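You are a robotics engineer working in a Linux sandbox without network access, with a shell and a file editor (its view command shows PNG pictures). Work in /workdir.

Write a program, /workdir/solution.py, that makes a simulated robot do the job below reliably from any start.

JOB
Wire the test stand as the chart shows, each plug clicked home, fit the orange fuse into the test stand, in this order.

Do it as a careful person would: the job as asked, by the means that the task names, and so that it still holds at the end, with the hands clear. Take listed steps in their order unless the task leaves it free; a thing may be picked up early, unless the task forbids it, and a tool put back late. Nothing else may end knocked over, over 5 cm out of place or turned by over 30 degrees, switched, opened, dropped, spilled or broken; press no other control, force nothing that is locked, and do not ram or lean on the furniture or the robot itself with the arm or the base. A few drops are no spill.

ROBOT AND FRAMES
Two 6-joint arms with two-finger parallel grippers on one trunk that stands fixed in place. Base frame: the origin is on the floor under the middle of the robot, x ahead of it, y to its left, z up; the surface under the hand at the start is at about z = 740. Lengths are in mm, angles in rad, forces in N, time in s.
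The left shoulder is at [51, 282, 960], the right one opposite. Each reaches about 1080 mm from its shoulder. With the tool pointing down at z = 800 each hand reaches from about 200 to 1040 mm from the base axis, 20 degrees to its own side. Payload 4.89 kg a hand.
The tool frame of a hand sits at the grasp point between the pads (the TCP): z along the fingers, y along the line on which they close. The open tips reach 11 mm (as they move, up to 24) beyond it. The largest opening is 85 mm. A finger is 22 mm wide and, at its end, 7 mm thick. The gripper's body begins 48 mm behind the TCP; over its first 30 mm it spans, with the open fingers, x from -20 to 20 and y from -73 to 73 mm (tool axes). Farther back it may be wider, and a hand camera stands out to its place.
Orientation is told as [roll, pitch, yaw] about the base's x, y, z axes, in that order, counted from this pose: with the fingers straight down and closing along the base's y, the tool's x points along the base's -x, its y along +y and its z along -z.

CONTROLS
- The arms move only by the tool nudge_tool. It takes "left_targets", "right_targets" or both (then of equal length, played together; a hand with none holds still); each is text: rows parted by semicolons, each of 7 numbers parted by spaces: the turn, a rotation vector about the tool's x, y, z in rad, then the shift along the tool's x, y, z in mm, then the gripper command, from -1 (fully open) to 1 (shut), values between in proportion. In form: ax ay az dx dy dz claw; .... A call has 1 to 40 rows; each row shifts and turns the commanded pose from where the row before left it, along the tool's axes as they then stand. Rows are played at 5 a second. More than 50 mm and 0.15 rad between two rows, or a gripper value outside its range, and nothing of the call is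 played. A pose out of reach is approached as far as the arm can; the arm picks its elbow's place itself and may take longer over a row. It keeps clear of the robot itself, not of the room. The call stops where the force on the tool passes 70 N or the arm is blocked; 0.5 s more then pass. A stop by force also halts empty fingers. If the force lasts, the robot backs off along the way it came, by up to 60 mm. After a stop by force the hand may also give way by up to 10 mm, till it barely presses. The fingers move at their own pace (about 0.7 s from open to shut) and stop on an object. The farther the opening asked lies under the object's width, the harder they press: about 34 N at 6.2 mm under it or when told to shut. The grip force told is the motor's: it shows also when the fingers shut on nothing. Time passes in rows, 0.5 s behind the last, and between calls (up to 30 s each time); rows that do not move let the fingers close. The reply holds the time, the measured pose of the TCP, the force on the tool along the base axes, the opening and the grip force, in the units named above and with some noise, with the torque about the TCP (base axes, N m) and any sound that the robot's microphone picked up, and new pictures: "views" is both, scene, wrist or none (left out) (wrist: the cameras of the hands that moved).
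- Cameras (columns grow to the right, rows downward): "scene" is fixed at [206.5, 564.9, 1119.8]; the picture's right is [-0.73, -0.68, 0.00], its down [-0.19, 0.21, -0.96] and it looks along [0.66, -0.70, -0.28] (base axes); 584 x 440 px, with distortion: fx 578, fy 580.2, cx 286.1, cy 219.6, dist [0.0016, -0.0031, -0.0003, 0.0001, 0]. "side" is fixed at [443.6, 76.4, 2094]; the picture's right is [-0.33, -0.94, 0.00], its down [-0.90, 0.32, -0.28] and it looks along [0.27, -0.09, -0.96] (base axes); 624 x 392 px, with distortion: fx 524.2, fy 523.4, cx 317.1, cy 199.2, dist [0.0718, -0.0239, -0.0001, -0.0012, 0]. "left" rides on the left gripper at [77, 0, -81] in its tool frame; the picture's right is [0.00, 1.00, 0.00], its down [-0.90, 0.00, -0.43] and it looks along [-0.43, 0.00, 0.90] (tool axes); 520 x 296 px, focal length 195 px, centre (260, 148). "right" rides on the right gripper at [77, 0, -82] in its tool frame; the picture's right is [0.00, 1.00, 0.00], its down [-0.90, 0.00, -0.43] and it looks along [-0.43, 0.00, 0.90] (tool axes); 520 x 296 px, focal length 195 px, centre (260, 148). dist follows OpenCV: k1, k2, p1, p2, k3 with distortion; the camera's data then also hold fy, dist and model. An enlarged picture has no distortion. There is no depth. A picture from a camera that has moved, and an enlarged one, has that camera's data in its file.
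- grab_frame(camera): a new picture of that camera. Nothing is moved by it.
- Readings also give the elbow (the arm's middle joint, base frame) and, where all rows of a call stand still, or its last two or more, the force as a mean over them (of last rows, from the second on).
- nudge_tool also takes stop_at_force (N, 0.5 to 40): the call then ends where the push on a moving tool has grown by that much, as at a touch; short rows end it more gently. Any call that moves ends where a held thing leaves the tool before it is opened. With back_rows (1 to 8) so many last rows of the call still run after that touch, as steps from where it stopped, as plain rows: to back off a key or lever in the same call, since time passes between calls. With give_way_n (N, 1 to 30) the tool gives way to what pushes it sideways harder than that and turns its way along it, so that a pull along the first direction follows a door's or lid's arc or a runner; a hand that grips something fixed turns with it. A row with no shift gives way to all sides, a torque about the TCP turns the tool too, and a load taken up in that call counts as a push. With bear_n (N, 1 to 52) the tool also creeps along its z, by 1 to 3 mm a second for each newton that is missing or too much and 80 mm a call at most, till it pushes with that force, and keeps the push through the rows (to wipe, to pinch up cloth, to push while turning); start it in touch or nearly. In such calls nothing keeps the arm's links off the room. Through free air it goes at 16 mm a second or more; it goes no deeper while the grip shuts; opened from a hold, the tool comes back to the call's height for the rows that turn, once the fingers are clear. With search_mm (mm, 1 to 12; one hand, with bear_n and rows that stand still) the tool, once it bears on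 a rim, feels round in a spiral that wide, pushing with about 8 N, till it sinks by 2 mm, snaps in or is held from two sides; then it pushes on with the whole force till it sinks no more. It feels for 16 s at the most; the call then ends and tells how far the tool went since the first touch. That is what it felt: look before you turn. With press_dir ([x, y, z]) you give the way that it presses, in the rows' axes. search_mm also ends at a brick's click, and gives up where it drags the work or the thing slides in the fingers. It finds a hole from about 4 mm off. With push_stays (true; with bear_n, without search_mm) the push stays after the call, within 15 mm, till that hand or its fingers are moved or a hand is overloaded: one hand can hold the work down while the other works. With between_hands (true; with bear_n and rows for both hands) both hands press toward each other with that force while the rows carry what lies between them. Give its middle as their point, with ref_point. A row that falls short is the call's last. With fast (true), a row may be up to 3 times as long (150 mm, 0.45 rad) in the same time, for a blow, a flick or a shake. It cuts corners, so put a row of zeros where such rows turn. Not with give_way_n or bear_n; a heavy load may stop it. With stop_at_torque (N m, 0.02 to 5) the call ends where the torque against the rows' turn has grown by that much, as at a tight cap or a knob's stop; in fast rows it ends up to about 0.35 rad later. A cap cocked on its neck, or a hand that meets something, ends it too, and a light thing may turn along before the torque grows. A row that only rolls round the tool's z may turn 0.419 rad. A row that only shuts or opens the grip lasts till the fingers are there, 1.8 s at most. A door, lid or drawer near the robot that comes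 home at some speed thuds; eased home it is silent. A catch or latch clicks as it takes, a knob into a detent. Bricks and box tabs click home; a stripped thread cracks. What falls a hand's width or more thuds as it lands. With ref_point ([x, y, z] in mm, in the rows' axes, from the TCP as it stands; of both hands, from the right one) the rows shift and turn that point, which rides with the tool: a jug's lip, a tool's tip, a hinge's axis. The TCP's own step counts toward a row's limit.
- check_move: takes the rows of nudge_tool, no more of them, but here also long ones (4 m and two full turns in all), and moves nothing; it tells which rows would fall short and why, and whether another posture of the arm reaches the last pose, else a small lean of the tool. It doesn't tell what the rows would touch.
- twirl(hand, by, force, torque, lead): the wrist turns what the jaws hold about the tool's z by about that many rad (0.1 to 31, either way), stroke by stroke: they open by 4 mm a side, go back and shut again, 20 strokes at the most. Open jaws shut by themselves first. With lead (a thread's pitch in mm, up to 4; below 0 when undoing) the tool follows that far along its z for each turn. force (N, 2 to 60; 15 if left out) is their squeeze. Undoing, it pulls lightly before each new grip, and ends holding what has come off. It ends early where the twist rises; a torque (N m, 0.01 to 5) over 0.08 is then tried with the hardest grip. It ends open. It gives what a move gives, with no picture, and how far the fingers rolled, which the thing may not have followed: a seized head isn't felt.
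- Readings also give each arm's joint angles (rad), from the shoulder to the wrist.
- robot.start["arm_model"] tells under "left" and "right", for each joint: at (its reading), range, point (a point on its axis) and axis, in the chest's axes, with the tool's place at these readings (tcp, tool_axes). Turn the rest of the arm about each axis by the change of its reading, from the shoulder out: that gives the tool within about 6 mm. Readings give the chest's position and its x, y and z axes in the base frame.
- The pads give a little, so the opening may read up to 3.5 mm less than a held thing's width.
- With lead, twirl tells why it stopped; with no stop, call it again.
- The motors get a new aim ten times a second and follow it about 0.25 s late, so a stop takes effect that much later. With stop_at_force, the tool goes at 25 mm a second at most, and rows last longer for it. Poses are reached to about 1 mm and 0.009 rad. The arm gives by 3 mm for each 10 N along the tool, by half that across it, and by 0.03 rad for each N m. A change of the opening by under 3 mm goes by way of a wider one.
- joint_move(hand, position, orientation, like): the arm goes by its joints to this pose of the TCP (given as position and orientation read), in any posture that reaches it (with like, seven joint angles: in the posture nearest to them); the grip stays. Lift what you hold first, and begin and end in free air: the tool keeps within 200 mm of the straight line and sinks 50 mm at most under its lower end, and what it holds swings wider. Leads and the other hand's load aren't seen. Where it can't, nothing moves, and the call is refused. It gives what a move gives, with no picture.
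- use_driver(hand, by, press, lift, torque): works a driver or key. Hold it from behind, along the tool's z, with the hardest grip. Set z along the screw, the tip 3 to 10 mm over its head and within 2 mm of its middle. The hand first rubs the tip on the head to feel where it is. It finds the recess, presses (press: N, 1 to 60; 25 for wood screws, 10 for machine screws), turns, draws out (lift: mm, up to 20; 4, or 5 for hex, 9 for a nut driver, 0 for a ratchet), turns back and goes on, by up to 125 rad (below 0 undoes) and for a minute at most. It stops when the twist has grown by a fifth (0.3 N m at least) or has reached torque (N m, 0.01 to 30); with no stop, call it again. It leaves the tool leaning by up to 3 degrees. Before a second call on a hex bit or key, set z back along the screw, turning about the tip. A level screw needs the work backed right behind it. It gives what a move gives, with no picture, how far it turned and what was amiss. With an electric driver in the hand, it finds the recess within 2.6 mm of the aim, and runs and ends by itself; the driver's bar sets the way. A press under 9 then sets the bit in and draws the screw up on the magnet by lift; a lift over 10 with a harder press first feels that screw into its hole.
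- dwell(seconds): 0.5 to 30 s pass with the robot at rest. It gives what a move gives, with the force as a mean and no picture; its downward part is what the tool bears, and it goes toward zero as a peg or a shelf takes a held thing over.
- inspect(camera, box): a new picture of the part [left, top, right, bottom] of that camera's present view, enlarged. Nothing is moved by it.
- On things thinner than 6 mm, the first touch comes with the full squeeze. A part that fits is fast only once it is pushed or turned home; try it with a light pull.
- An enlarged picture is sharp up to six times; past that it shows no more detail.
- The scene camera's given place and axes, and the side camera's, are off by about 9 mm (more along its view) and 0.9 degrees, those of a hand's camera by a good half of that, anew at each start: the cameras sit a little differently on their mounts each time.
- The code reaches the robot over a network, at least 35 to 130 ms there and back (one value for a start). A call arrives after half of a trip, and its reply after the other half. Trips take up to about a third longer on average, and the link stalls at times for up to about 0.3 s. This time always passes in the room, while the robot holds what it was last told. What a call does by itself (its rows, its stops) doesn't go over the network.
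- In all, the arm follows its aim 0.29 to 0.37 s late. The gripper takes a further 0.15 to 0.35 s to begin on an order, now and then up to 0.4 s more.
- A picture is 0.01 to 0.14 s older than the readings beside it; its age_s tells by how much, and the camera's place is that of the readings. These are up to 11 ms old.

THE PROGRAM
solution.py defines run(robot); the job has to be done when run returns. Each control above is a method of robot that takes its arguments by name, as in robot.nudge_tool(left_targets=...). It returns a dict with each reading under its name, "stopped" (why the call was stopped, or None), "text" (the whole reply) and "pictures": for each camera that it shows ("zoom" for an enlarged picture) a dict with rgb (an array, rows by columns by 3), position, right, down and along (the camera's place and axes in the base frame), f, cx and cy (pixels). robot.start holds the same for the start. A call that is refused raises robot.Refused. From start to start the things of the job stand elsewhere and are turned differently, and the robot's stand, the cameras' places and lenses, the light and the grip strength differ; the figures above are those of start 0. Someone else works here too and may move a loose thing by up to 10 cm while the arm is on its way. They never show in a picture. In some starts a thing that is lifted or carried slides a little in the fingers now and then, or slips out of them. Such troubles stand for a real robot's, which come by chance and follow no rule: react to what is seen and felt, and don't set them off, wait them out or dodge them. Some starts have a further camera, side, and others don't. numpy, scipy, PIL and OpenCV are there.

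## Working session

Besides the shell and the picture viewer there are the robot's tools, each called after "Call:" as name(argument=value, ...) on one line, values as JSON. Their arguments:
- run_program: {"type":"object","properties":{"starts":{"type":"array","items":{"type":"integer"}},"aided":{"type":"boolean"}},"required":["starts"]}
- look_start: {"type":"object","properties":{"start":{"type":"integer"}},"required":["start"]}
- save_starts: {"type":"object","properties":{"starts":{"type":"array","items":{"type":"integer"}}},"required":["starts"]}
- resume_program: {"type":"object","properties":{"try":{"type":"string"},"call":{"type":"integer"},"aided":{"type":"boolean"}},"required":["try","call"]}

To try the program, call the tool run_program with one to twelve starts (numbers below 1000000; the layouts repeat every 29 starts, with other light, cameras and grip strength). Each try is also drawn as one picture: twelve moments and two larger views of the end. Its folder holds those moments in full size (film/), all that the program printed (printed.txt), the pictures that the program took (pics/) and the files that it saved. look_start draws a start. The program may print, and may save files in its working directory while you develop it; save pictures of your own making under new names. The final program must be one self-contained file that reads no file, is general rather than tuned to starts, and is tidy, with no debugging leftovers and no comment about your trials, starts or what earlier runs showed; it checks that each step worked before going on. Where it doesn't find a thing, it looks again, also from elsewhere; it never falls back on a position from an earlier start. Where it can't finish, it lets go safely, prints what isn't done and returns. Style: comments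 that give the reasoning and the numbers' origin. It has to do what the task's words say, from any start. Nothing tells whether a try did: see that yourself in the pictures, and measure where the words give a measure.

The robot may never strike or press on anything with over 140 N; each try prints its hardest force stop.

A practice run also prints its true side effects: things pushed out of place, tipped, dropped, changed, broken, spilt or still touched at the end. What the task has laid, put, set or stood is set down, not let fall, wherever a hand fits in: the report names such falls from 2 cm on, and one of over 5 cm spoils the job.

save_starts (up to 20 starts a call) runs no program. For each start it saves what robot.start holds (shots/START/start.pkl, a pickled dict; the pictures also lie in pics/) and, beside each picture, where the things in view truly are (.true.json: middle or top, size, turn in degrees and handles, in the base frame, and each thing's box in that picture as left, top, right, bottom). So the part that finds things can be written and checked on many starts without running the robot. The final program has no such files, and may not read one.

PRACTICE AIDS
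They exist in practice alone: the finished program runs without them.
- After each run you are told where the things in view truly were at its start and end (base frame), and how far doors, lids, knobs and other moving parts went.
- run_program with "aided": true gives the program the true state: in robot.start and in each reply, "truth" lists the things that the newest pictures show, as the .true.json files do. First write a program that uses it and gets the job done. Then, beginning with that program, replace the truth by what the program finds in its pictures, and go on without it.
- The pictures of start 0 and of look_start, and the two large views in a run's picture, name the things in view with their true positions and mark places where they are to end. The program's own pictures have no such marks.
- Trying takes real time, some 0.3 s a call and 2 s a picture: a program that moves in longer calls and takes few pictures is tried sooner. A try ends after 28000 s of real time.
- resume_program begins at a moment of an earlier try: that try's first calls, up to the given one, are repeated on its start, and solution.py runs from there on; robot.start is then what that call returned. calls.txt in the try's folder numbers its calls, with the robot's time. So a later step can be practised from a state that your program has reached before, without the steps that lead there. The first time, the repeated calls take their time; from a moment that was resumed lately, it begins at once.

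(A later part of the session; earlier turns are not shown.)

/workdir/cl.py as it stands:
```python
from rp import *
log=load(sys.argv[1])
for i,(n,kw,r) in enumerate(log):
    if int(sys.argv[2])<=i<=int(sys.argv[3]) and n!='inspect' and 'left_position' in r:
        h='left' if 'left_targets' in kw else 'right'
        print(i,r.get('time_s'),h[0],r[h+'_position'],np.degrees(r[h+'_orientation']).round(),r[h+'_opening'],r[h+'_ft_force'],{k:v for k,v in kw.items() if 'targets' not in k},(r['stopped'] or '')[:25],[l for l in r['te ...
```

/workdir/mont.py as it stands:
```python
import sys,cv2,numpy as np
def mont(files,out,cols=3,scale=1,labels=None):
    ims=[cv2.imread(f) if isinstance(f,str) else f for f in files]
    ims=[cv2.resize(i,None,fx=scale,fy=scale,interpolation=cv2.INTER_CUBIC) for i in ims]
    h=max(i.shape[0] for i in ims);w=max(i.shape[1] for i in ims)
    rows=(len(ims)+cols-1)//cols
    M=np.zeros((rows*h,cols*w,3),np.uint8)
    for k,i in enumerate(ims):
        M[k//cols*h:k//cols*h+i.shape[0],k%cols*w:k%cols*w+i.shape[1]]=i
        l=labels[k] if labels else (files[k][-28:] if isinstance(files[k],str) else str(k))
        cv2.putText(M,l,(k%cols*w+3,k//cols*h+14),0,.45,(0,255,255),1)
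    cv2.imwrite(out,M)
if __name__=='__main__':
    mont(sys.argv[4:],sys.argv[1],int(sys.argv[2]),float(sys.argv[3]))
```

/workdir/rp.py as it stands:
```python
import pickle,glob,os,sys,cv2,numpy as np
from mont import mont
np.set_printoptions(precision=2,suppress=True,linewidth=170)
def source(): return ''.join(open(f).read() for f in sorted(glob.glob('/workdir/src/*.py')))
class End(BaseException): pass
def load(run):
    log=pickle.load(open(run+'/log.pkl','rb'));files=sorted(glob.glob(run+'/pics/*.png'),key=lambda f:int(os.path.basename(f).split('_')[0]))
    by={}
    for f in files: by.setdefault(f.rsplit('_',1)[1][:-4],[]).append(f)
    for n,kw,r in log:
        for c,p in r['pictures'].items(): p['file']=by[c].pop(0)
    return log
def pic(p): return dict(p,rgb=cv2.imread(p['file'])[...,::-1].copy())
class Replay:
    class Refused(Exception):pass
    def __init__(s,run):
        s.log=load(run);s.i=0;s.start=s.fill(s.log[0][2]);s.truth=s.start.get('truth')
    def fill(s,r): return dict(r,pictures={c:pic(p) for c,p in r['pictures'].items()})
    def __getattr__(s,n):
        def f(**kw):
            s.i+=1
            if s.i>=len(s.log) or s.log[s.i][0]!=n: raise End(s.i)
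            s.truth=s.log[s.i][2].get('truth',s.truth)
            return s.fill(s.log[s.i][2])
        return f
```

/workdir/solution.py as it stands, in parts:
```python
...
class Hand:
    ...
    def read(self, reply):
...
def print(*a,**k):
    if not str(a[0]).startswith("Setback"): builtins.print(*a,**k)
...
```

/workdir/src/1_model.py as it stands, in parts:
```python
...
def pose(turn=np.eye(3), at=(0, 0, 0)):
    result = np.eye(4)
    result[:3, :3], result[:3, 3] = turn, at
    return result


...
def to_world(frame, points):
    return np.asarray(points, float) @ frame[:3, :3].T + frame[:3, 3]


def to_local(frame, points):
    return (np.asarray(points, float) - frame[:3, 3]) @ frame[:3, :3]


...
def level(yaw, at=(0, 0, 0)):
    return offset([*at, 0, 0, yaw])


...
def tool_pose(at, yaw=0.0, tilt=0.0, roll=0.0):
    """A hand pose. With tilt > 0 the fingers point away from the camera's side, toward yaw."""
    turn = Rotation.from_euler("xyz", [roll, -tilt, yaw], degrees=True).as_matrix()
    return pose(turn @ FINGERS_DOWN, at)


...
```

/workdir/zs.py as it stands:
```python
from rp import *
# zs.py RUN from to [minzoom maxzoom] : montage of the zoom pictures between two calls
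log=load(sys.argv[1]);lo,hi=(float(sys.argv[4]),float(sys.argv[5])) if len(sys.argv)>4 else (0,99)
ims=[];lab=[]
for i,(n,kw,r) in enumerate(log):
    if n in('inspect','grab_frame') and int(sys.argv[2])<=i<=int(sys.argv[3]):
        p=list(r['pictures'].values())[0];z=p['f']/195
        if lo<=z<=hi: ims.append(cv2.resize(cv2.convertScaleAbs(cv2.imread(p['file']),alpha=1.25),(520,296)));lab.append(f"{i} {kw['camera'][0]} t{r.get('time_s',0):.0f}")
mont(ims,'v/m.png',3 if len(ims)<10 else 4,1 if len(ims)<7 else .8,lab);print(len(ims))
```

```bash
cd /workdir; sed -n 140,146p runs/015_start11/calls.txt | cut -c1-200; grep -B12 -A8 "did not snap" runs/014_start52/debug.txt | cut -c1-150; python3 cl.py runs/014_start52 200 330 | grep -B4 -A3 "'stop_at_force': 26" | cut -c1-200
```

```text
140 309.8 s nudge_tool
141 311.2 s nudge_tool
142 314.6 s nudge_tool
143 316.9 s nudge_tool
144 319.2 s nudge_tool
145 321.2 s nudge_tool
146 325.8 s nudge_tool
gap red plug [-2.79 -0.27  0.  ] 0.88 [-0.7 -0.1  0.3]
gap red plug [-0.43 -0.61  0.  ] 0.88 [1.3 0.5 1.3]
gap blue plug [-1.61 -0.26  0.  ] 0.85 [1.5 1.  0.3]
gap blue plug [-2.48 -0.36  0.  ] 0.88 [-0.9 -0.1  0.3]
gap yellow plug [-2.82 -0.48 -0.  ] 0.83 [-0.8  0.8  0.3]
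gap yellow plug [-3.56 -0.31 -0.  ] 0.88 [-1.5 -0.1  0.3]
hover (([ -16.6, -137.4,   42.1]), ([0.6, 0. , 0. ])) 0.87
down [-1.22  1.11  0.12] False [ 0.4 -0.7  0. ]
grip 12.8 [-1.1 -2.6 -0.6]
pushed [-3.52 -0.59  0.07] [-1.01 -0.36 -0.5 ] False
pushed [ 0.57 -0.85  0.4 ] [-16.97  -4.51   2.6 ] False
pushed [ 9.3  -1.35  0.01] [-15.47  -4.66   1.2 ] False
SETBACK the yellow plug did not snap home
track left 2 [ 5.73 -0.99  1.54]
gap red plug [-2.24 -0.1   0.  ] 0.88 [-1.6 -0.1  0.3]
gap red plug [-0.49 -0.69  0.  ] 0.89 [0.7 0.1 1.3]
gap blue plug [-1.14 -0.21  0.  ] 0.86 [1.1 0.9 0.3]
gap blue plug [-2.    0.11  0.  ] 0.88 [-1.8  0.3  0.3]
gap yellow plug [-1.96 -0.33 -0.  ] 0.81 [-1.1 -0.2  0.3]
options [('IN', (([-107.7, -139.2,    6.5]), ([-23.5,   0. ,   0. ])))]
track right 1 [-2.02 -0.16 -0.13]
323 678.3 r [825.9, -215.3, 803.1] [ -0. -15.   3.] 26.4 [0.4, -0.7, 0.0] {'stop_at_force': 5}  
324 679.6 r [825.8, -216.5, 803.3] [ -0. -15.   3.] 12.8 [-1.1, -2.6, -0.6] {}  
325 681.2 r [826.0, -216.6, 803.4] [  0. -15.   2.] 12.8 [-1.0, -0.4, -0.5] {'stop_at_force': 14} stopped in row 5 (right h 
326 683.3 r [830.3, -216.7, 803.8] [  0. -14.   2.] 12.8 [-16.8, -5.1, 2.6] {'stop_at_force': 20}  
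327 685.0 r [839.0, -216.9, 803.4] [  0. -14.   2.] 12.8 [-15.3, -5.2, 1.2] {'stop_at_force': 26}  
328 687.1 r [808.8, -217.6, 803.4] [  0. -15.   2.] 12.8 [-0.4, 0.4, -0.7] {}  ['heard: pop']
329 691.8 r [743.2, -219.3, 836.7] [ -0. -15.   2.] 12.8 [0.2, 0.3, -0.7] {'stop_at_force': 7}  
330 693.5 r [743.8, -219.9, 788.7] [  0. -15.   2.] 12.8 [0.3, 0.3, -0.1] {}  
```

```bash
cd /workdir; cat > e3.py <<'E'
import numpy as np
from scipy.spatial.transform import Rotation
def run(robot):
    r=robot.start
    def show(t,r): print(t,r['time_s'],r['right_position'],np.degrees(r['right_orientation']).round(1),r['right_ft_force'],r['right_moment'],(r['stopped'] or '')[:60],[l for l in r['text'].splitlines() if l.startswith('heard')])
    R=lambda r:Rotation.from_euler('xyz',r['right_orientation']).as_matrix()@np.diag([-1,1,-1.])
    inward=np.array([np.cos(np.radians(-1.8)),np.sin(np.radians(-1.8)),0])
    show('start',r)
    def push(r,d,**kw):
        n=int(np.ceil(abs(d)/1.5));v=(inward*d/n)@R(r)
        r=robot.nudge_tool(right_targets=';'.join(['0 0 0 %.4f %.4f %.4f 1'%tuple(v)]*n),**kw);show(str(kw),r);return r
    r=push(r,17.6+4,stop_at_force=14,give_way_n=1.5)
    if 'snap' not in r['text']: r=push(r,3+6,stop_at_force=20,give_way_n=1.5)
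    if 'snap' not in r['text']: r=push(r,3+8,stop_at_force=26,give_way_n=1.5)
E
cp e3.py solution.py
```

```text
(no output)
```

Call:
resume_program(try="015_start11", call=141, aided=true)

```text
start 11: the program ran to its end; ended at 317 s after 3 calls; force stops 0; side effects: ts blue lead a is still touched; ts blue lead is still touched; picture: runs/016_start11/film.png
truly, at the start (base frame, mm): red patch lead middle [755.0, -61.0, 743.0]; red patch plug middle [713.0, 39.0, 746.0], turned 26.0 degrees; red patch plug middle [753.0, 47.0, 746.0], turned 180.0 degrees; blue patch lead middle [802.0, 75.0, 743.0]; blue patch plug middle [721.0, 150.0, 746.0], turned -148.0 degrees; blue patch plug middle [753.0, 175.0, 746.0], turned -143.0 degrees; yellow patch lead middle [817.0, -397.0, 743.0]; yellow patch plug middle [762.0, -303.0, 746.0], turned 178.0 degrees; yellow patch plug middle [800.0, -290.0, 746.0], turned -168.0 degrees; test stand middle [916.0, -86.0, 790.0], turned -92.0 degrees; orange fuse middle [763.0, 388.0, 745.0], turned -113.0 degrees; fuse board middle [913.0, 266.0, 748.0], turned -62.0 degrees
truly, at the end (base frame, mm): red patch lead middle [746.0, -9.0, 769.0]; red patch plug middle [847.0, 75.0, 782.0], turned -89.0 degrees; red patch plug middle [842.0, -78.0, 782.0], turned -88.0 degrees; blue patch lead middle [818.0, -55.0, 772.0]; blue patch plug middle [843.0, -22.0, 783.0], turned -87.0 degrees; blue patch plug middle [843.0, -120.0, 782.0], turned 77.0 degrees; yellow patch lead middle [817.0, -397.0, 743.0]; yellow patch plug middle [762.0, -303.0, 746.0], turned 178.0 degrees; yellow patch plug middle [800.0, -290.0, 746.0], turned -168.0 degrees; test stand middle [916.0, -86.0, 790.0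], turned -92.0 degrees; wiring chart middle [1128.0, -57.0, 873.0], turned -86.0 degrees; fuse board middle [913.0, 266.0, 748.0], turned -62.0 degrees; orange fuse middle [763.0, 388.0, 745.0], turned -113.0 degrees; gearbox middle [937.0, -137.0, 408.0], turned -90.0 degrees
start 308.5 [821.1, -21.5, 803.6] [ -0.3 -14.9  -1.4] [0.4, -0.2, -0.5] [-0.01, -0.02, -0.01]  []
{'stop_at_force': 14, 'give_way_n': 1.5} 312.3 [837.0, -21.7, 803.6] [  0.1 -14.3  -1.7] [-0.2, 0.5, -0.3] [-0.01, -0.03, -0.01] stopped in row 15 (right hand): the force on the tool change []
{'stop_at_force': 20, 'give_way_n': 1.5} 314.1 [837.9, -21.6, 804.4] [ -0.1 -13.3  -1.7] [0.0, 1.5, -1.1] [-0.02, -0.05, -0.04] stopped in row 6 (right hand): the force on the tool changed []
{'stop_at_force': 26, 'give_way_n': 1.5} 316.5 [838.8, -21.5, 804.1] [ -0.6 -11.7  -1.6] [-2.3, 0.7, 1.5] [-0.06, 0.0, -0.03] stopped in row 8 (right hand): the force on the tool changed []
```

```bash
cd /workdir; python3 - <<'E'
s=open('e3.py').read()
s=s[:s.index("    r=push(r,17.6+4")]+"""    r=push(r,11)
    for k in range(14):
        r=push(r,1.0)
        if 'snap' in r['text'] or np.linalg.norm(r['right_ft_force'])>38: break
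    push(r,-3)
"""
open('solution.py','w').write(s)
E
```

```text
(no output)
```

Call:
resume_program(try="015_start11", call=141)

```text
start 11: the program ran to its end; ended at 326 s after 16 calls; force stops 0; side effects: ts blue lead a is still touched; ts blue lead is still touched; picture: runs/017_start11/film.png
truly, at the start (base frame, mm): red patch lead middle [755.0, -61.0, 743.0]; red patch plug middle [713.0, 39.0, 746.0], turned 26.0 degrees; red patch plug middle [753.0, 47.0, 746.0], turned 180.0 degrees; blue patch lead middle [802.0, 75.0, 743.0]; blue patch plug middle [721.0, 150.0, 746.0], turned -148.0 degrees; blue patch plug middle [753.0, 175.0, 746.0], turned -143.0 degrees; yellow patch lead middle [817.0, -397.0, 743.0]; yellow patch plug middle [762.0, -303.0, 746.0], turned 178.0 degrees; yellow patch plug middle [800.0, -290.0, 746.0], turned -168.0 degrees; test stand middle [916.0, -86.0, 790.0], turned -92.0 degrees; orange fuse middle [763.0, 388.0, 745.0], turned -113.0 degrees; fuse board middle [913.0, 266.0, 748.0], turned -62.0 degrees
truly, at the end (base frame, mm): red patch lead middle [746.0, -9.0, 769.0]; red patch plug middle [847.0, 75.0, 782.0], turned -90.0 degrees; red patch plug middle [842.0, -78.0, 782.0], turned -87.0 degrees; blue patch lead middle [818.0, -55.0, 771.0]; blue patch plug middle [843.0, -22.0, 782.0], turned -90.0 degrees; blue patch plug middle [843.0, -120.0, 782.0], turned 80.0 degrees; yellow patch lead middle [817.0, -397.0, 743.0]; yellow patch plug middle [762.0, -303.0, 746.0], turned 178.0 degrees; yellow patch plug middle [800.0, -290.0, 746.0], turned -168.0 degrees; test stand middle [916.0, -86.0, 790.0], turned -92.0 degrees; wiring chart middle [1128.0, -57.0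, 873.0], turned -86.0 degrees; fuse board middle [913.0, 266.0, 748.0], turned -62.0 degrees; orange fuse middle [763.0, 388.0, 745.0], turned -113.0 degrees; gearbox middle [937.0, -137.0, 408.0], turned -90.0 degrees
start 308.5 [821.1, -21.5, 803.6] [ -0.3 -14.9  -1.4] [0.4, -0.2, -0.5] [-0.01, -0.02, -0.01]  []
{} 310.9 [827.9, -20.7, 802.5] [  0.1 -14.5  -1.6] [-11.8, -3.9, 3.8] [-0.06, 0.15, -0.09]  []
{} 311.9 [828.4, -20.7, 802.9] [  0.  -14.3  -1.6] [-15.8, -3.3, 5.3] [-0.06, 0.22, -0.06]  []
{} 312.9 [828.5, -20.7, 802.8] [  0.  -14.3  -1.6] [-15.7, -3.2, 4.5] [-0.1, 0.2, -0.11]  []
{} 313.9 [834.0, -21.5, 803.3] [  0.1 -14.9  -1.7] [-3.7, -1.2, 2.5] [0.0, 0.01, -0.05]  []
{} 314.9 [834.5, -21.6, 803.5] [  0.1 -14.8  -1.7] [-6.8, -2.0, 3.2] [0.0, 0.01, -0.07]  []
{} 315.9 [834.8, -21.6, 803.5] [  0.1 -14.7  -1.7] [-7.6, -2.4, 4.1] [-0.07, 0.03, -0.08]  []
{} 316.9 [835.5, -21.7, 803.2] [  0.2 -14.7  -1.6] [-7.5, -1.4, 3.1] [0.01, 0.03, -0.03]  []
{} 317.9 [835.7, -21.7, 803.2] [  0.2 -14.6  -1.6] [-8.9, -0.5, 4.2] [0.02, 0.06, -0.03]  []
{} 318.9 [836.3, -21.8, 803.5] [  0.2 -14.5  -1.6] [-10.5, -1.1, 4.0] [-0.03, 0.11, 0.01]  []
{} 319.9 [837.2, -21.6, 803.4] [  0.  -14.5  -1.7] [-13.9, -4.2, 4.8] [-0.08, 0.14, -0.11]  []
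{} 320.9 [837.3, -21.6, 803.5] [  0.  -14.3  -1.8] [-15.2, -5.1, 3.5] [-0.11, 0.19, -0.13]  []
{} 321.9 [837.4, -21.6, 803.6] [  0.  -14.2  -1.7] [-17.3, -3.7, 3.6] [-0.06, 0.23, -0.16]  []
{} 322.9 [837.7, -21.6, 803.6] [  0.  -14.   -1.7] [-20.0, -3.0, 4.5] [-0.04, 0.32, -0.16]  []
{} 323.9 [837.7, -21.6, 803.6] [  0.  -14.   -1.7] [-21.1, -2.4, 4.5] [-0.07, 0.3, -0.19]  []
{} 324.9 [838.0, -21.3, 803.6] [  0.  -13.8  -1.7] [-23.6, -2.8, 5.1] [-0.08, 0.36, -0.19]  []
{} 326.1 [837.9, -21.3, 803.4] [  0.1 -14.1  -1.7] [-15.9, -2.7, 3.9] [-0.05, 0.3, -0.15]  []
```

```bash
cd /workdir; python3 - <<'E'
s=open('e3.py').read()
s=s[:s.index("    r=push(r,17.6+4")]+"""    r=push(r,22)
    for k in range(14):
        r=push(r,1.2)
        if 'snap' in r['text'] or np.linalg.norm(r['right_ft_force'])>42: break
    push(r,-6)
"""
open('solution.py','w').write(s)
E
```

```text
(no output)
```

Call:
resume_program(try="015_start11", call=141)

```text
start 11: the program ran to its end; ended at 328 s after 16 calls; force stops 0; side effects: ts blue lead a is still touched; ts blue lead is still touched; picture: runs/018_start11/film.png
truly, at the start (base frame, mm): red patch lead middle [755.0, -61.0, 743.0]; red patch plug middle [713.0, 39.0, 746.0], turned 26.0 degrees; red patch plug middle [753.0, 47.0, 746.0], turned 180.0 degrees; blue patch lead middle [802.0, 75.0, 743.0]; blue patch plug middle [721.0, 150.0, 746.0], turned -148.0 degrees; blue patch plug middle [753.0, 175.0, 746.0], turned -143.0 degrees; yellow patch lead middle [817.0, -397.0, 743.0]; yellow patch plug middle [762.0, -303.0, 746.0], turned 178.0 degrees; yellow patch plug middle [800.0, -290.0, 746.0], turned -168.0 degrees; test stand middle [916.0, -86.0, 790.0], turned -92.0 degrees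; orange fuse middle [763.0, 388.0, 745.0], turned -113.0 degrees; fuse board middle [913.0, 266.0, 748.0], turned -62.0 degrees
truly, at the end (base frame, mm): red patch lead middle [759.0, -3.0, 768.0]; red patch plug middle [864.0, 78.0, 782.0], turned -91.0 degrees; red patch plug middle [854.0, -75.0, 782.0], turned -88.0 degrees; blue patch lead middle [831.0, -53.0, 771.0]; blue patch plug middle [856.0, -20.0, 782.0], turned -93.0 degrees; blue patch plug middle [853.0, -118.0, 782.0], turned 79.0 degrees; yellow patch lead middle [817.0, -397.0, 743.0]; yellow patch plug middle [762.0, -303.0, 746.0], turned 178.0 degrees; yellow patch plug middle [800.0, -290.0, 746.0], turned -168.0 degrees; test stand middle [928.0, -86.0, 790.0], turned -94.0 degrees; wiring chart middle [1128.0, -57.0, 873.0], turned -86.0 degrees; fuse board middle [913.0, 266.0, 748.0], turned -62.0 degrees; orange fuse middle [763.0, 388.0, 745.0], turned -113.0 degrees; gearbox middle [937.0, -137.0, 408.0], turned -90.0 degrees
start 308.5 [821.1, -21.5, 803.6] [ -0.3 -14.9  -1.4] [0.4, -0.2, -0.5] [-0.01, -0.02, -0.01]  []
{} 312.4 [837.5, -21.5, 803.8] [  0.  -14.1  -1.7] [-19.5, -4.3, 4.8] [-0.07, 0.29, -0.14]  []
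{} 313.3 [837.9, -21.3, 803.4] [ -0.1 -13.9  -1.7] [-22.7, -3.9, 6.9] [-0.06, 0.33, -0.15]  []
{} 314.3 [837.9, -21.3, 803.4] [ -0.1 -13.9  -1.7] [-23.8, -4.3, 5.8] [-0.12, 0.31, -0.15]  []
{} 315.3 [838.2, -21.7, 803.2] [ -0.1 -13.5  -1.6] [-27.5, -2.6, 5.8] [-0.08, 0.51, -0.11]  []
{} 316.3 [838.5, -21.6, 803.2] [ -0.2 -13.3  -1.7] [-30.9, -5.3, 6.0] [-0.09, 0.56, -0.25]  []
{} 317.3 [838.6, -21.7, 803.2] [ -0.1 -13.3  -1.7] [-34.1, -3.8, 6.7] [-0.13, 0.6, -0.21]  []
{} 318.3 [839.8, -21.5, 803.0] [ -0.2 -13.2  -1.8] [-34.1, -3.3, 4.8] [-0.15, 0.62, -0.26]  []
{} 319.3 [840.4, -21.4, 803.1] [  0.  -13.2  -1.7] [-32.3, -0.5, 4.6] [-0.08, 0.64, -0.2]  []
{} 320.2 [841.0, -21.2, 802.9] [ -0.1 -13.1  -1.8] [-35.9, -2.1, 7.1] [-0.07, 0.59, -0.26]  []
{} 321.2 [841.9, -20.9, 803.1] [ -0.2 -13.2  -1.9] [-36.6, -4.7, 8.5] [-0.13, 0.6, -0.32]  []
{} 322.2 [843.7, -20.6, 803.1] [ -0.2 -13.2  -1.9] [-34.5, -2.7, 6.7] [-0.04, 0.61, -0.3]  []
{} 323.2 [846.5, -20.3, 803.0] [  0.  -13.4  -1.8] [-20.6, 0.4, -2.7] [0.05, 0.73, -0.16]  []
{} 324.2 [848.3, -20.1, 802.9] [  0.  -13.6  -1.8] [-25.7, -0.8, 3.8] [-0.06, 0.43, -0.27]  []
{} 325.2 [850.3, -20.0, 802.9] [  0.1 -13.6  -1.8] [-24.1, 1.2, 4.3] [-0.01, 0.45, -0.21]  []
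{} 326.2 [852.3, -20.0, 802.8] [  0.2 -13.7  -1.8] [-23.6, 3.1, 3.7] [0.01, 0.42, -0.18]  []
{} 327.8 [851.7, -20.2, 802.4] [  0.4 -14.5  -1.7] [-2.7, 4.4, -2.0] [0.08, 0.15, -0.02]  []
```

```bash
cd /workdir; python3 - <<'E'
s=open('e3.py').read()
s=s[:s.index("    r=push(r,17.6+4")]+"""    r=push(r,20)
    for k in range(12):
        f=np.array(r['right_ft_force']);lat=f-inward*(f@inward)
        v=(lat*np.array([.15,.15,.3])+inward*.3*np.clip(16+k+f@inward,-3,4))@R(r)
        r=robot.nudge_tool(right_targets='0 0 0 %.4f %.4f %.4f 1;0 0 0 0 0 0 1;0 0 0 0 0 0 1'%tuple(v));show(k,r)
        if 'snap' in r['text'] or np.linalg.norm(r['right_ft_force'])>32: break
    push(r,-4)
"""
open('solution.py','w').write(s)
E
```

```text
(no output)
```

Call:
resume_program(try="015_start11", call=141)

```text
start 11: the program ran to its end; ended at 330 s after 14 calls; force stops 0; side effects: ts blue lead a is still touched; ts blue lead is still touched; picture: runs/019_start11/film.png
truly, at the start (base frame, mm): red patch lead middle [755.0, -61.0, 743.0]; red patch plug middle [713.0, 39.0, 746.0], turned 26.0 degrees; red patch plug middle [753.0, 47.0, 746.0], turned 180.0 degrees; blue patch lead middle [802.0, 75.0, 743.0]; blue patch plug middle [721.0, 150.0, 746.0], turned -148.0 degrees; blue patch plug middle [753.0, 175.0, 746.0], turned -143.0 degrees; yellow patch lead middle [817.0, -397.0, 743.0]; yellow patch plug middle [762.0, -303.0, 746.0], turned 178.0 degrees; yellow patch plug middle [800.0, -290.0, 746.0], turned -168.0 degrees; test stand middle [916.0, -86.0, 790.0], turned -92.0 degrees; orange fuse middle [763.0, 388.0, 745.0], turned -113.0 degrees; fuse board middle [913.0, 266.0, 748.0], turned -62.0 degrees
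truly, at the end (base frame, mm): red patch lead middle [746.0, -9.0, 769.0]; red patch plug middle [847.0, 76.0, 782.0], turned -90.0 degrees; red patch plug middle [842.0, -78.0, 782.0], turned -86.0 degrees; blue patch lead middle [818.0, -55.0, 772.0]; blue patch plug middle [843.0, -22.0, 783.0], turned -88.0 degrees; blue patch plug middle [843.0, -120.0, 782.0], turned 82.0 degrees; yellow patch lead middle [817.0, -397.0, 743.0]; yellow patch plug middle [762.0, -303.0, 746.0], turned 178.0 degrees; yellow patch plug middle [800.0, -290.0, 746.0], turned -168.0 degrees; test stand middle [916.0, -86.0, 790.0], turned -92.0 degrees; wiring chart middle [1128.0, -57.0, 873.0], turned -86.0 degrees; fuse board middle [913.0, 266.0, 748.0], turned -62.0 degrees; orange fuse middle [763.0, 388.0, 745.0], turned -113.0 degrees; gearbox middle [937.0, -137.0, 408.0], turned -90.0 degrees
start 308.5 [821.1, -21.5, 803.6] [ -0.3 -14.9  -1.4] [0.4, -0.2, -0.5] [-0.01, -0.02, -0.01]  []
{} 312.1 [837.3, -21.5, 803.8] [  0.1 -14.3  -1.7] [-15.4, -4.2, 4.2] [-0.06, 0.21, -0.15]  []
0 313.5 [837.3, -21.5, 803.8] [  0.1 -14.3  -1.7] [-15.4, -2.8, 4.6] [-0.01, 0.2, -0.1]  []
1 314.9 [837.4, -21.7, 803.9] [  0.2 -14.1  -1.5] [-15.6, 0.8, 0.4] [0.0, 0.29, -0.06]  []
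2 316.3 [837.5, -21.6, 804.0] [  0.1 -14.   -1.6] [-17.1, 0.0, 2.3] [0.02, 0.33, -0.09]  []
3 317.7 [837.6, -21.7, 804.1] [  0.2 -13.8  -1.5] [-18.4, 1.1, -0.5] [0.04, 0.4, -0.02]  []
4 319.1 [837.6, -21.7, 804.1] [  0.2 -13.8  -1.5] [-18.1, 0.8, 0.1] [0.0, 0.36, -0.01]  []
5 320.5 [837.7, -21.7, 804.1] [  0.1 -13.7  -1.6] [-20.0, 0.1, 0.0] [-0.01, 0.42, -0.1]  []
6 322.1 [837.7, -21.8, 804.1] [  0.3 -13.7  -1.5] [-19.6, 2.4, 0.2] [0.09, 0.42, 0.03]  []
7 323.5 [838.0, -21.6, 803.9] [  0.1 -13.4  -1.6] [-24.1, 0.3, 0.2] [0.02, 0.51, -0.13]  []
8 324.8 [838.0, -21.5, 803.8] [  0.  -13.6  -1.7] [-24.1, -1.8, 1.8] [-0.06, 0.45, -0.15]  []
9 326.2 [838.1, -21.5, 803.9] [  0.1 -13.4  -1.6] [-24.4, -0.6, 0.1] [0.0, 0.52, -0.12]  []
10 327.6 [838.1, -21.5, 804.0] [  0.1 -13.3  -1.6] [-23.4, 0.1, -1.1] [0.02, 0.55, -0.13]  []
11 329.0 [838.5, -21.5, 804.0] [  0.1 -13.2  -1.6] [-28.0, -0.3, 0.3] [-0.02, 0.62, -0.09]  []
{} 330.4 [838.3, -21.7, 803.8] [  0.2 -13.8  -1.6] [-13.5, 2.2, -3.2] [0.06, 0.4, -0.08]  []
```

```bash
cd /workdir; python3 - <<'E'
s=open('e3.py').read()
s=s[:s.index("    r=push(r,17.6+4")]+"""    robot.inspect(camera='right',box=[208,130,312,190])
    r=push(r,20)
    robot.inspect(camera='right',box=[208,130,312,190])
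    robot.inspect(camera='right',box=[130,80,390,228])
    for c in robot.start.get('pictures',{}): print(c)
    robot.grab_frame(camera='scene')
    for k in range(1):
        r=robot.nudge_tool(right_targets='0 0 0 0 0 0 1',bear_n=22,search_mm=2,press_dir=list(inward@R(r)));show('search',r);print(r['stopped'])
    robot.inspect(camera='right',box=[208,130,312,190])
"""
open('solution.py','w').write(s)
E
```

```text
(no output)
```

Call:
resume_program(try="015_start11", call=141)

```text
start 11: the program ran to its end; ended at 330 s after 7 calls; force stops 0; side effects: ts blue lead a is still touched; ts blue lead is still touched; picture: runs/020_start11/film.png
truly, at the start (base frame, mm): red patch lead middle [755.0, -61.0, 743.0]; red patch plug middle [713.0, 39.0, 746.0], turned 26.0 degrees; red patch plug middle [753.0, 47.0, 746.0], turned 180.0 degrees; blue patch lead middle [802.0, 75.0, 743.0]; blue patch plug middle [721.0, 150.0, 746.0], turned -148.0 degrees; blue patch plug middle [753.0, 175.0, 746.0], turned -143.0 degrees; yellow patch lead middle [817.0, -397.0, 743.0]; yellow patch plug middle [762.0, -303.0, 746.0], turned 178.0 degrees; yellow patch plug middle [800.0, -290.0, 746.0], turned -168.0 degrees; test stand middle [916.0, -86.0, 790.0], turned -92.0 degrees; orange fuse middle [763.0, 388.0, 745.0], turned -113.0 degrees; fuse board middle [913.0, 266.0, 748.0], turned -62.0 degrees
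truly, at the end (base frame, mm): red patch lead middle [746.0, -9.0, 769.0]; red patch plug middle [847.0, 76.0, 782.0], turned -90.0 degrees; red patch plug middle [842.0, -78.0, 782.0], turned -86.0 degrees; blue patch lead middle [817.0, -55.0, 771.0]; blue patch plug middle [843.0, -22.0, 782.0], turned -91.0 degrees; blue patch plug middle [843.0, -120.0, 782.0], turned 82.0 degrees; yellow patch lead middle [817.0, -397.0, 743.0]; yellow patch plug middle [762.0, -303.0, 746.0], turned 178.0 degrees; yellow patch plug middle [800.0, -290.0, 746.0], turned -168.0 degrees; test stand middle [916.0, -86.0, 790.0], turned -92.0 degrees; wiring chart middle [1128.0, -57.0, 873.0], turned -86.0 degrees; fuse board middle [913.0, 266.0, 748.0], turned -62.0 degrees; orange fuse middle [763.0, 388.0, 745.0], turned -113.0 degrees; gearbox middle [937.0, -137.0, 408.0], turned -90.0 degrees
start 308.5 [821.1, -21.5, 803.6] [ -0.3 -14.9  -1.4] [0.4, -0.2, -0.5] [-0.01, -0.02, -0.01]  []
{} 312.3 [837.3, -22.0, 803.5] [  0.  -14.3  -1.7] [-16.0, -2.4, 4.4] [-0.07, 0.25, -0.1]  []
search 329.8 [837.2, -21.8, 803.3] [ -0.1 -14.8  -1.9] [-6.4, -3.0, 0.7] [-0.1, 0.11, -0.18]  []
None
```

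```bash
cd /workdir; ls runs/020_start11/pics; python3 - <<'E'
import cv2,glob
from mont import mont
fs=sorted(glob.glob('runs/020_start11/pics/*.png'))
fs=[f for f in fs if not f.split('/')[-1].startswith('000')][-5:]
mont([cv2.resize(cv2.convertScaleAbs(cv2.imread(f),alpha=1.4),(520,296)) for f in fs],'v/m.png',3,1,[f.split('/')[-1] for f in fs])
E
```

```text
174_zoom.json
174_zoom.png
176_zoom.json
176_zoom.png
177_zoom.json
177_zoom.png
178_scene.json
178_scene.png
181_zoom.json
181_zoom.png
```

View /workdir/v/m.png

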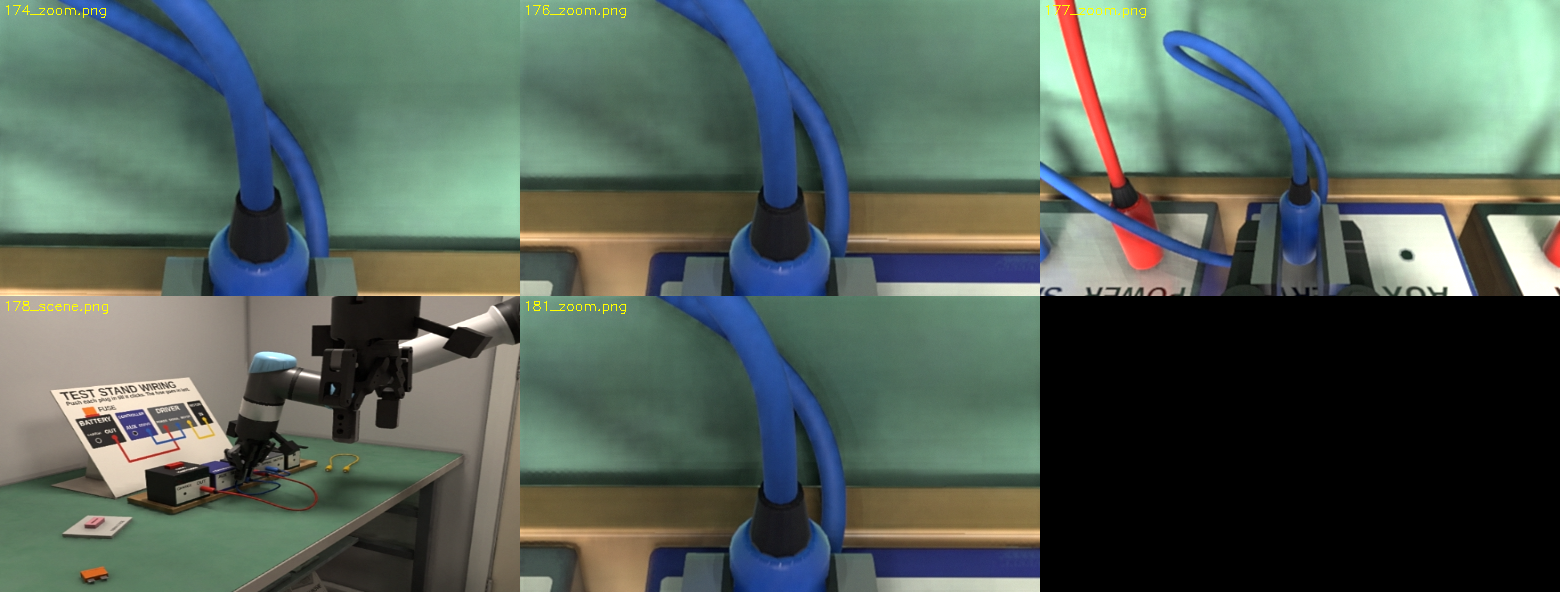

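```bash
cd /workdir; python3 cl.py runs/015_start7 100 200 | grep -B2 -A2 "stopped in" | head -24 | cut -c1-170; python3 zs.py runs/015_start7 135 175 2.3 4
```

```text
120 241.7 r [820.1, 32.8, 882.4] [-0. -2.  0.] 85.1 [0.9, 0.3, 0.2] {}  
122 248.7 r [783.6, 88.4, 825.8] [  0. -15.  68.] 18.9 [-0.2, -1.2, 0.0] {}  
124 251.5 r [785.9, 96.1, 793.5] [ -0. -15.  68.] 18.2 [-3.2, -0.9, 1.7] {'stop_at_force': 8} stopped in row 9 (right h 
125 252.5 r [782.5, 85.4, 825.3] [  0. -15.  68.] 18.8 [-0.8, 1.4, 0.2] {}  
126 256.8 r [453.3, -298.9, 1020.6] [-0. -0.  0.] 18.8 [-0.6, 0.3, 0.7] {}  
--
137 283.3 l [772.5, 63.4, 819.2] [  0. -30.  68.] 18.8 [-0.4, 0.6, -0.5] {}  
139 286.3 l [780.9, 85.8, 779.2] [  0. -30.  68.] 18.8 [0.4, -0.6, 0.0] {'stop_at_force': 8}  
140 288.0 l [782.7, 88.9, 773.9] [ -0. -30.  68.] 18.4 [-2.6, 0.6, -0.5] {'stop_at_force': 5} stopped in row 5 (left ha 
141 289.1 l [772.1, 64.0, 820.1] [ -0. -30.  68.] 18.9 [0.7, -1.4, 1.0] {}  
142 293.7 l [776.4, 113.9, 981.8] [-0. -3.  0.] 85.0 [0.2, 0.4, 0.4] {}  
--
162 337.9 l [797.0, -87.3, 803.1] [ -0. -15.   2.] 12.8 [-0.3, 0.0, -0.3] {'stop_at_force': 6}  
163 339.3 l [796.3, -87.8, 802.1] [ -0. -15.   2.] 12.8 [0.9, 0.4, -1.0] {'stop_at_force': 6}  
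164 343.6 l [815.7, -86.4, 802.3] [  1. -14.   2.] 12.8 [-1.7, 2.3, -0.2] {'stop_at_force': 14} stopped in row 16 (left h ['heard: snap']
165 344.6 l [815.6, -86.4, 802.1] [  0. -14.   2.] 12.8 [-0.5, 3.9, 1.4] {}  
166 346.3 l [815.2, -88.1, 801.9] [  0. -15.   2.] 25.8 [0.1, 0.4, 0.1] {}  
--
188 398.9 l [796.2, -185.5, 803.9] [ -0. -25.   2.] 12.8 [0.0, -0.4, -0.8] {'stop_at_force': 6}  
189 400.3 l [796.9, -186.1, 803.0] [ -0. -25.   2.] 12.8 [0.5, 0.1, -0.5] {'stop_at_force': 6}  
190 403.8 l [813.1, -185.0, 803.2] [  0. -25.   2.] 12.8 [5.7, -1.1, 0.2] {'stop_at_force': 14} stopped in row 14 (left h 
191 405.6 l [815.0, -184.9, 803.4] [  0. -25.   2.] 12.8 [-11.0, 4.3, 3.1] {'stop_at_force': 20}  ['heard: snap']
192 406.6 l [814.8, -184.8, 803.1] [  0. -25.   2.] 12.8 [-2.1, 2.6, 2.7] {}  
8
```

View /workdir/v/m.png

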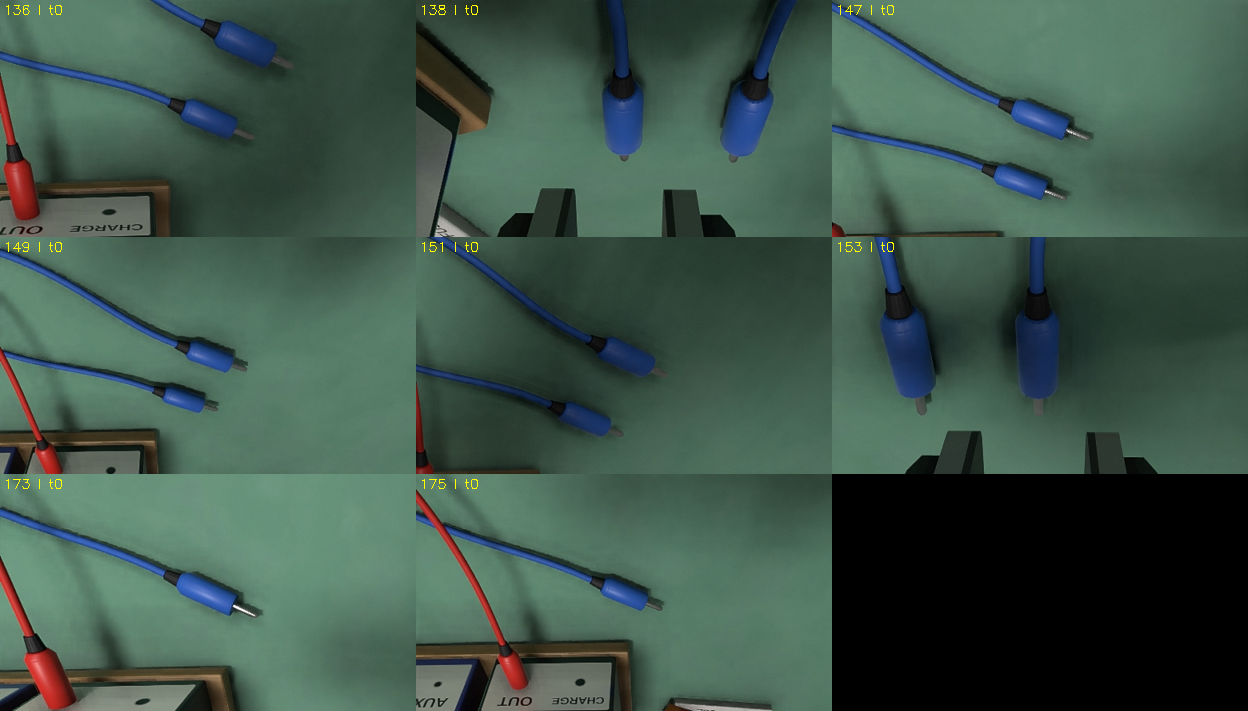

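```bash
cd /workdir; python3 - <<'E'
from rp import *
exec(source())
S=level(2,(898,-146,790))@pose(at=(-60,0,-50))
for p,t,y in(((785.9,96.1,793.5),15,68),((782.7,88.9,773.9),30,68)):
    T=tool_pose(p,y,t)
    pts=to_world(S,[(0,226,z) for z in (91,70,50,30,16)]+[(0,200,91),(0,180,91),(-3,235,16),(-40,169,50)])
    print(to_local(T,pts).round(1))
E
python3 - <<'E'
import cv2
from mont import mont
import glob
fs=sorted(glob.glob('/workdir/runs/015_start7/film/*'));print(fs)
E
```

```text
[[ -9.3 -47.9 -36.3]
 [ -3.9 -47.9 -16. ]
 [  1.3 -47.9   3.3]
 [  6.5 -47.9  22.6]
 [ 10.1 -47.9  36.1]
 [ 13.6 -58.5 -42.5]
 [ 31.3 -66.6 -47.2]
 [  3.3 -41.5  37.9]
 [ 67.3 -34.5 -14.4]]
[[-35.  -48.2 -45.7]
 [-24.5 -48.2 -27.5]
 [-14.5 -48.2 -10.2]
 [ -4.5 -48.2   7.1]
 [  2.5 -48.2  19.2]
 [-14.4 -58.7 -57.6]
 [  1.4 -66.9 -66.7]
 [ -3.6 -41.8  22.7]
 [ 44.7 -34.8 -44.4]]
['/workdir/runs/015_start7/film/00_0s.png', '/workdir/runs/015_start7/film/01_33s.png', '/workdir/runs/015_start7/film/02_64s.png', '/workdir/runs/015_start7/film/03_92s.png', '/workdir/runs/015_start7/film/04_118s.png', '/workdir/runs/015_start7/film/05_154s.png', '/workdir/runs/015_start7/film/06_209s.png', '/workdir/runs/015_start7/film/07_266s.png', '/workdir/runs/015_start7/film/08_337s.png', '/workdir/runs/015_start7/film/09_417s.png', '/workdir/runs/015_start7/film/10_515s.png', '/workdir/runs/015_start7/film/11_635s.png']
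```

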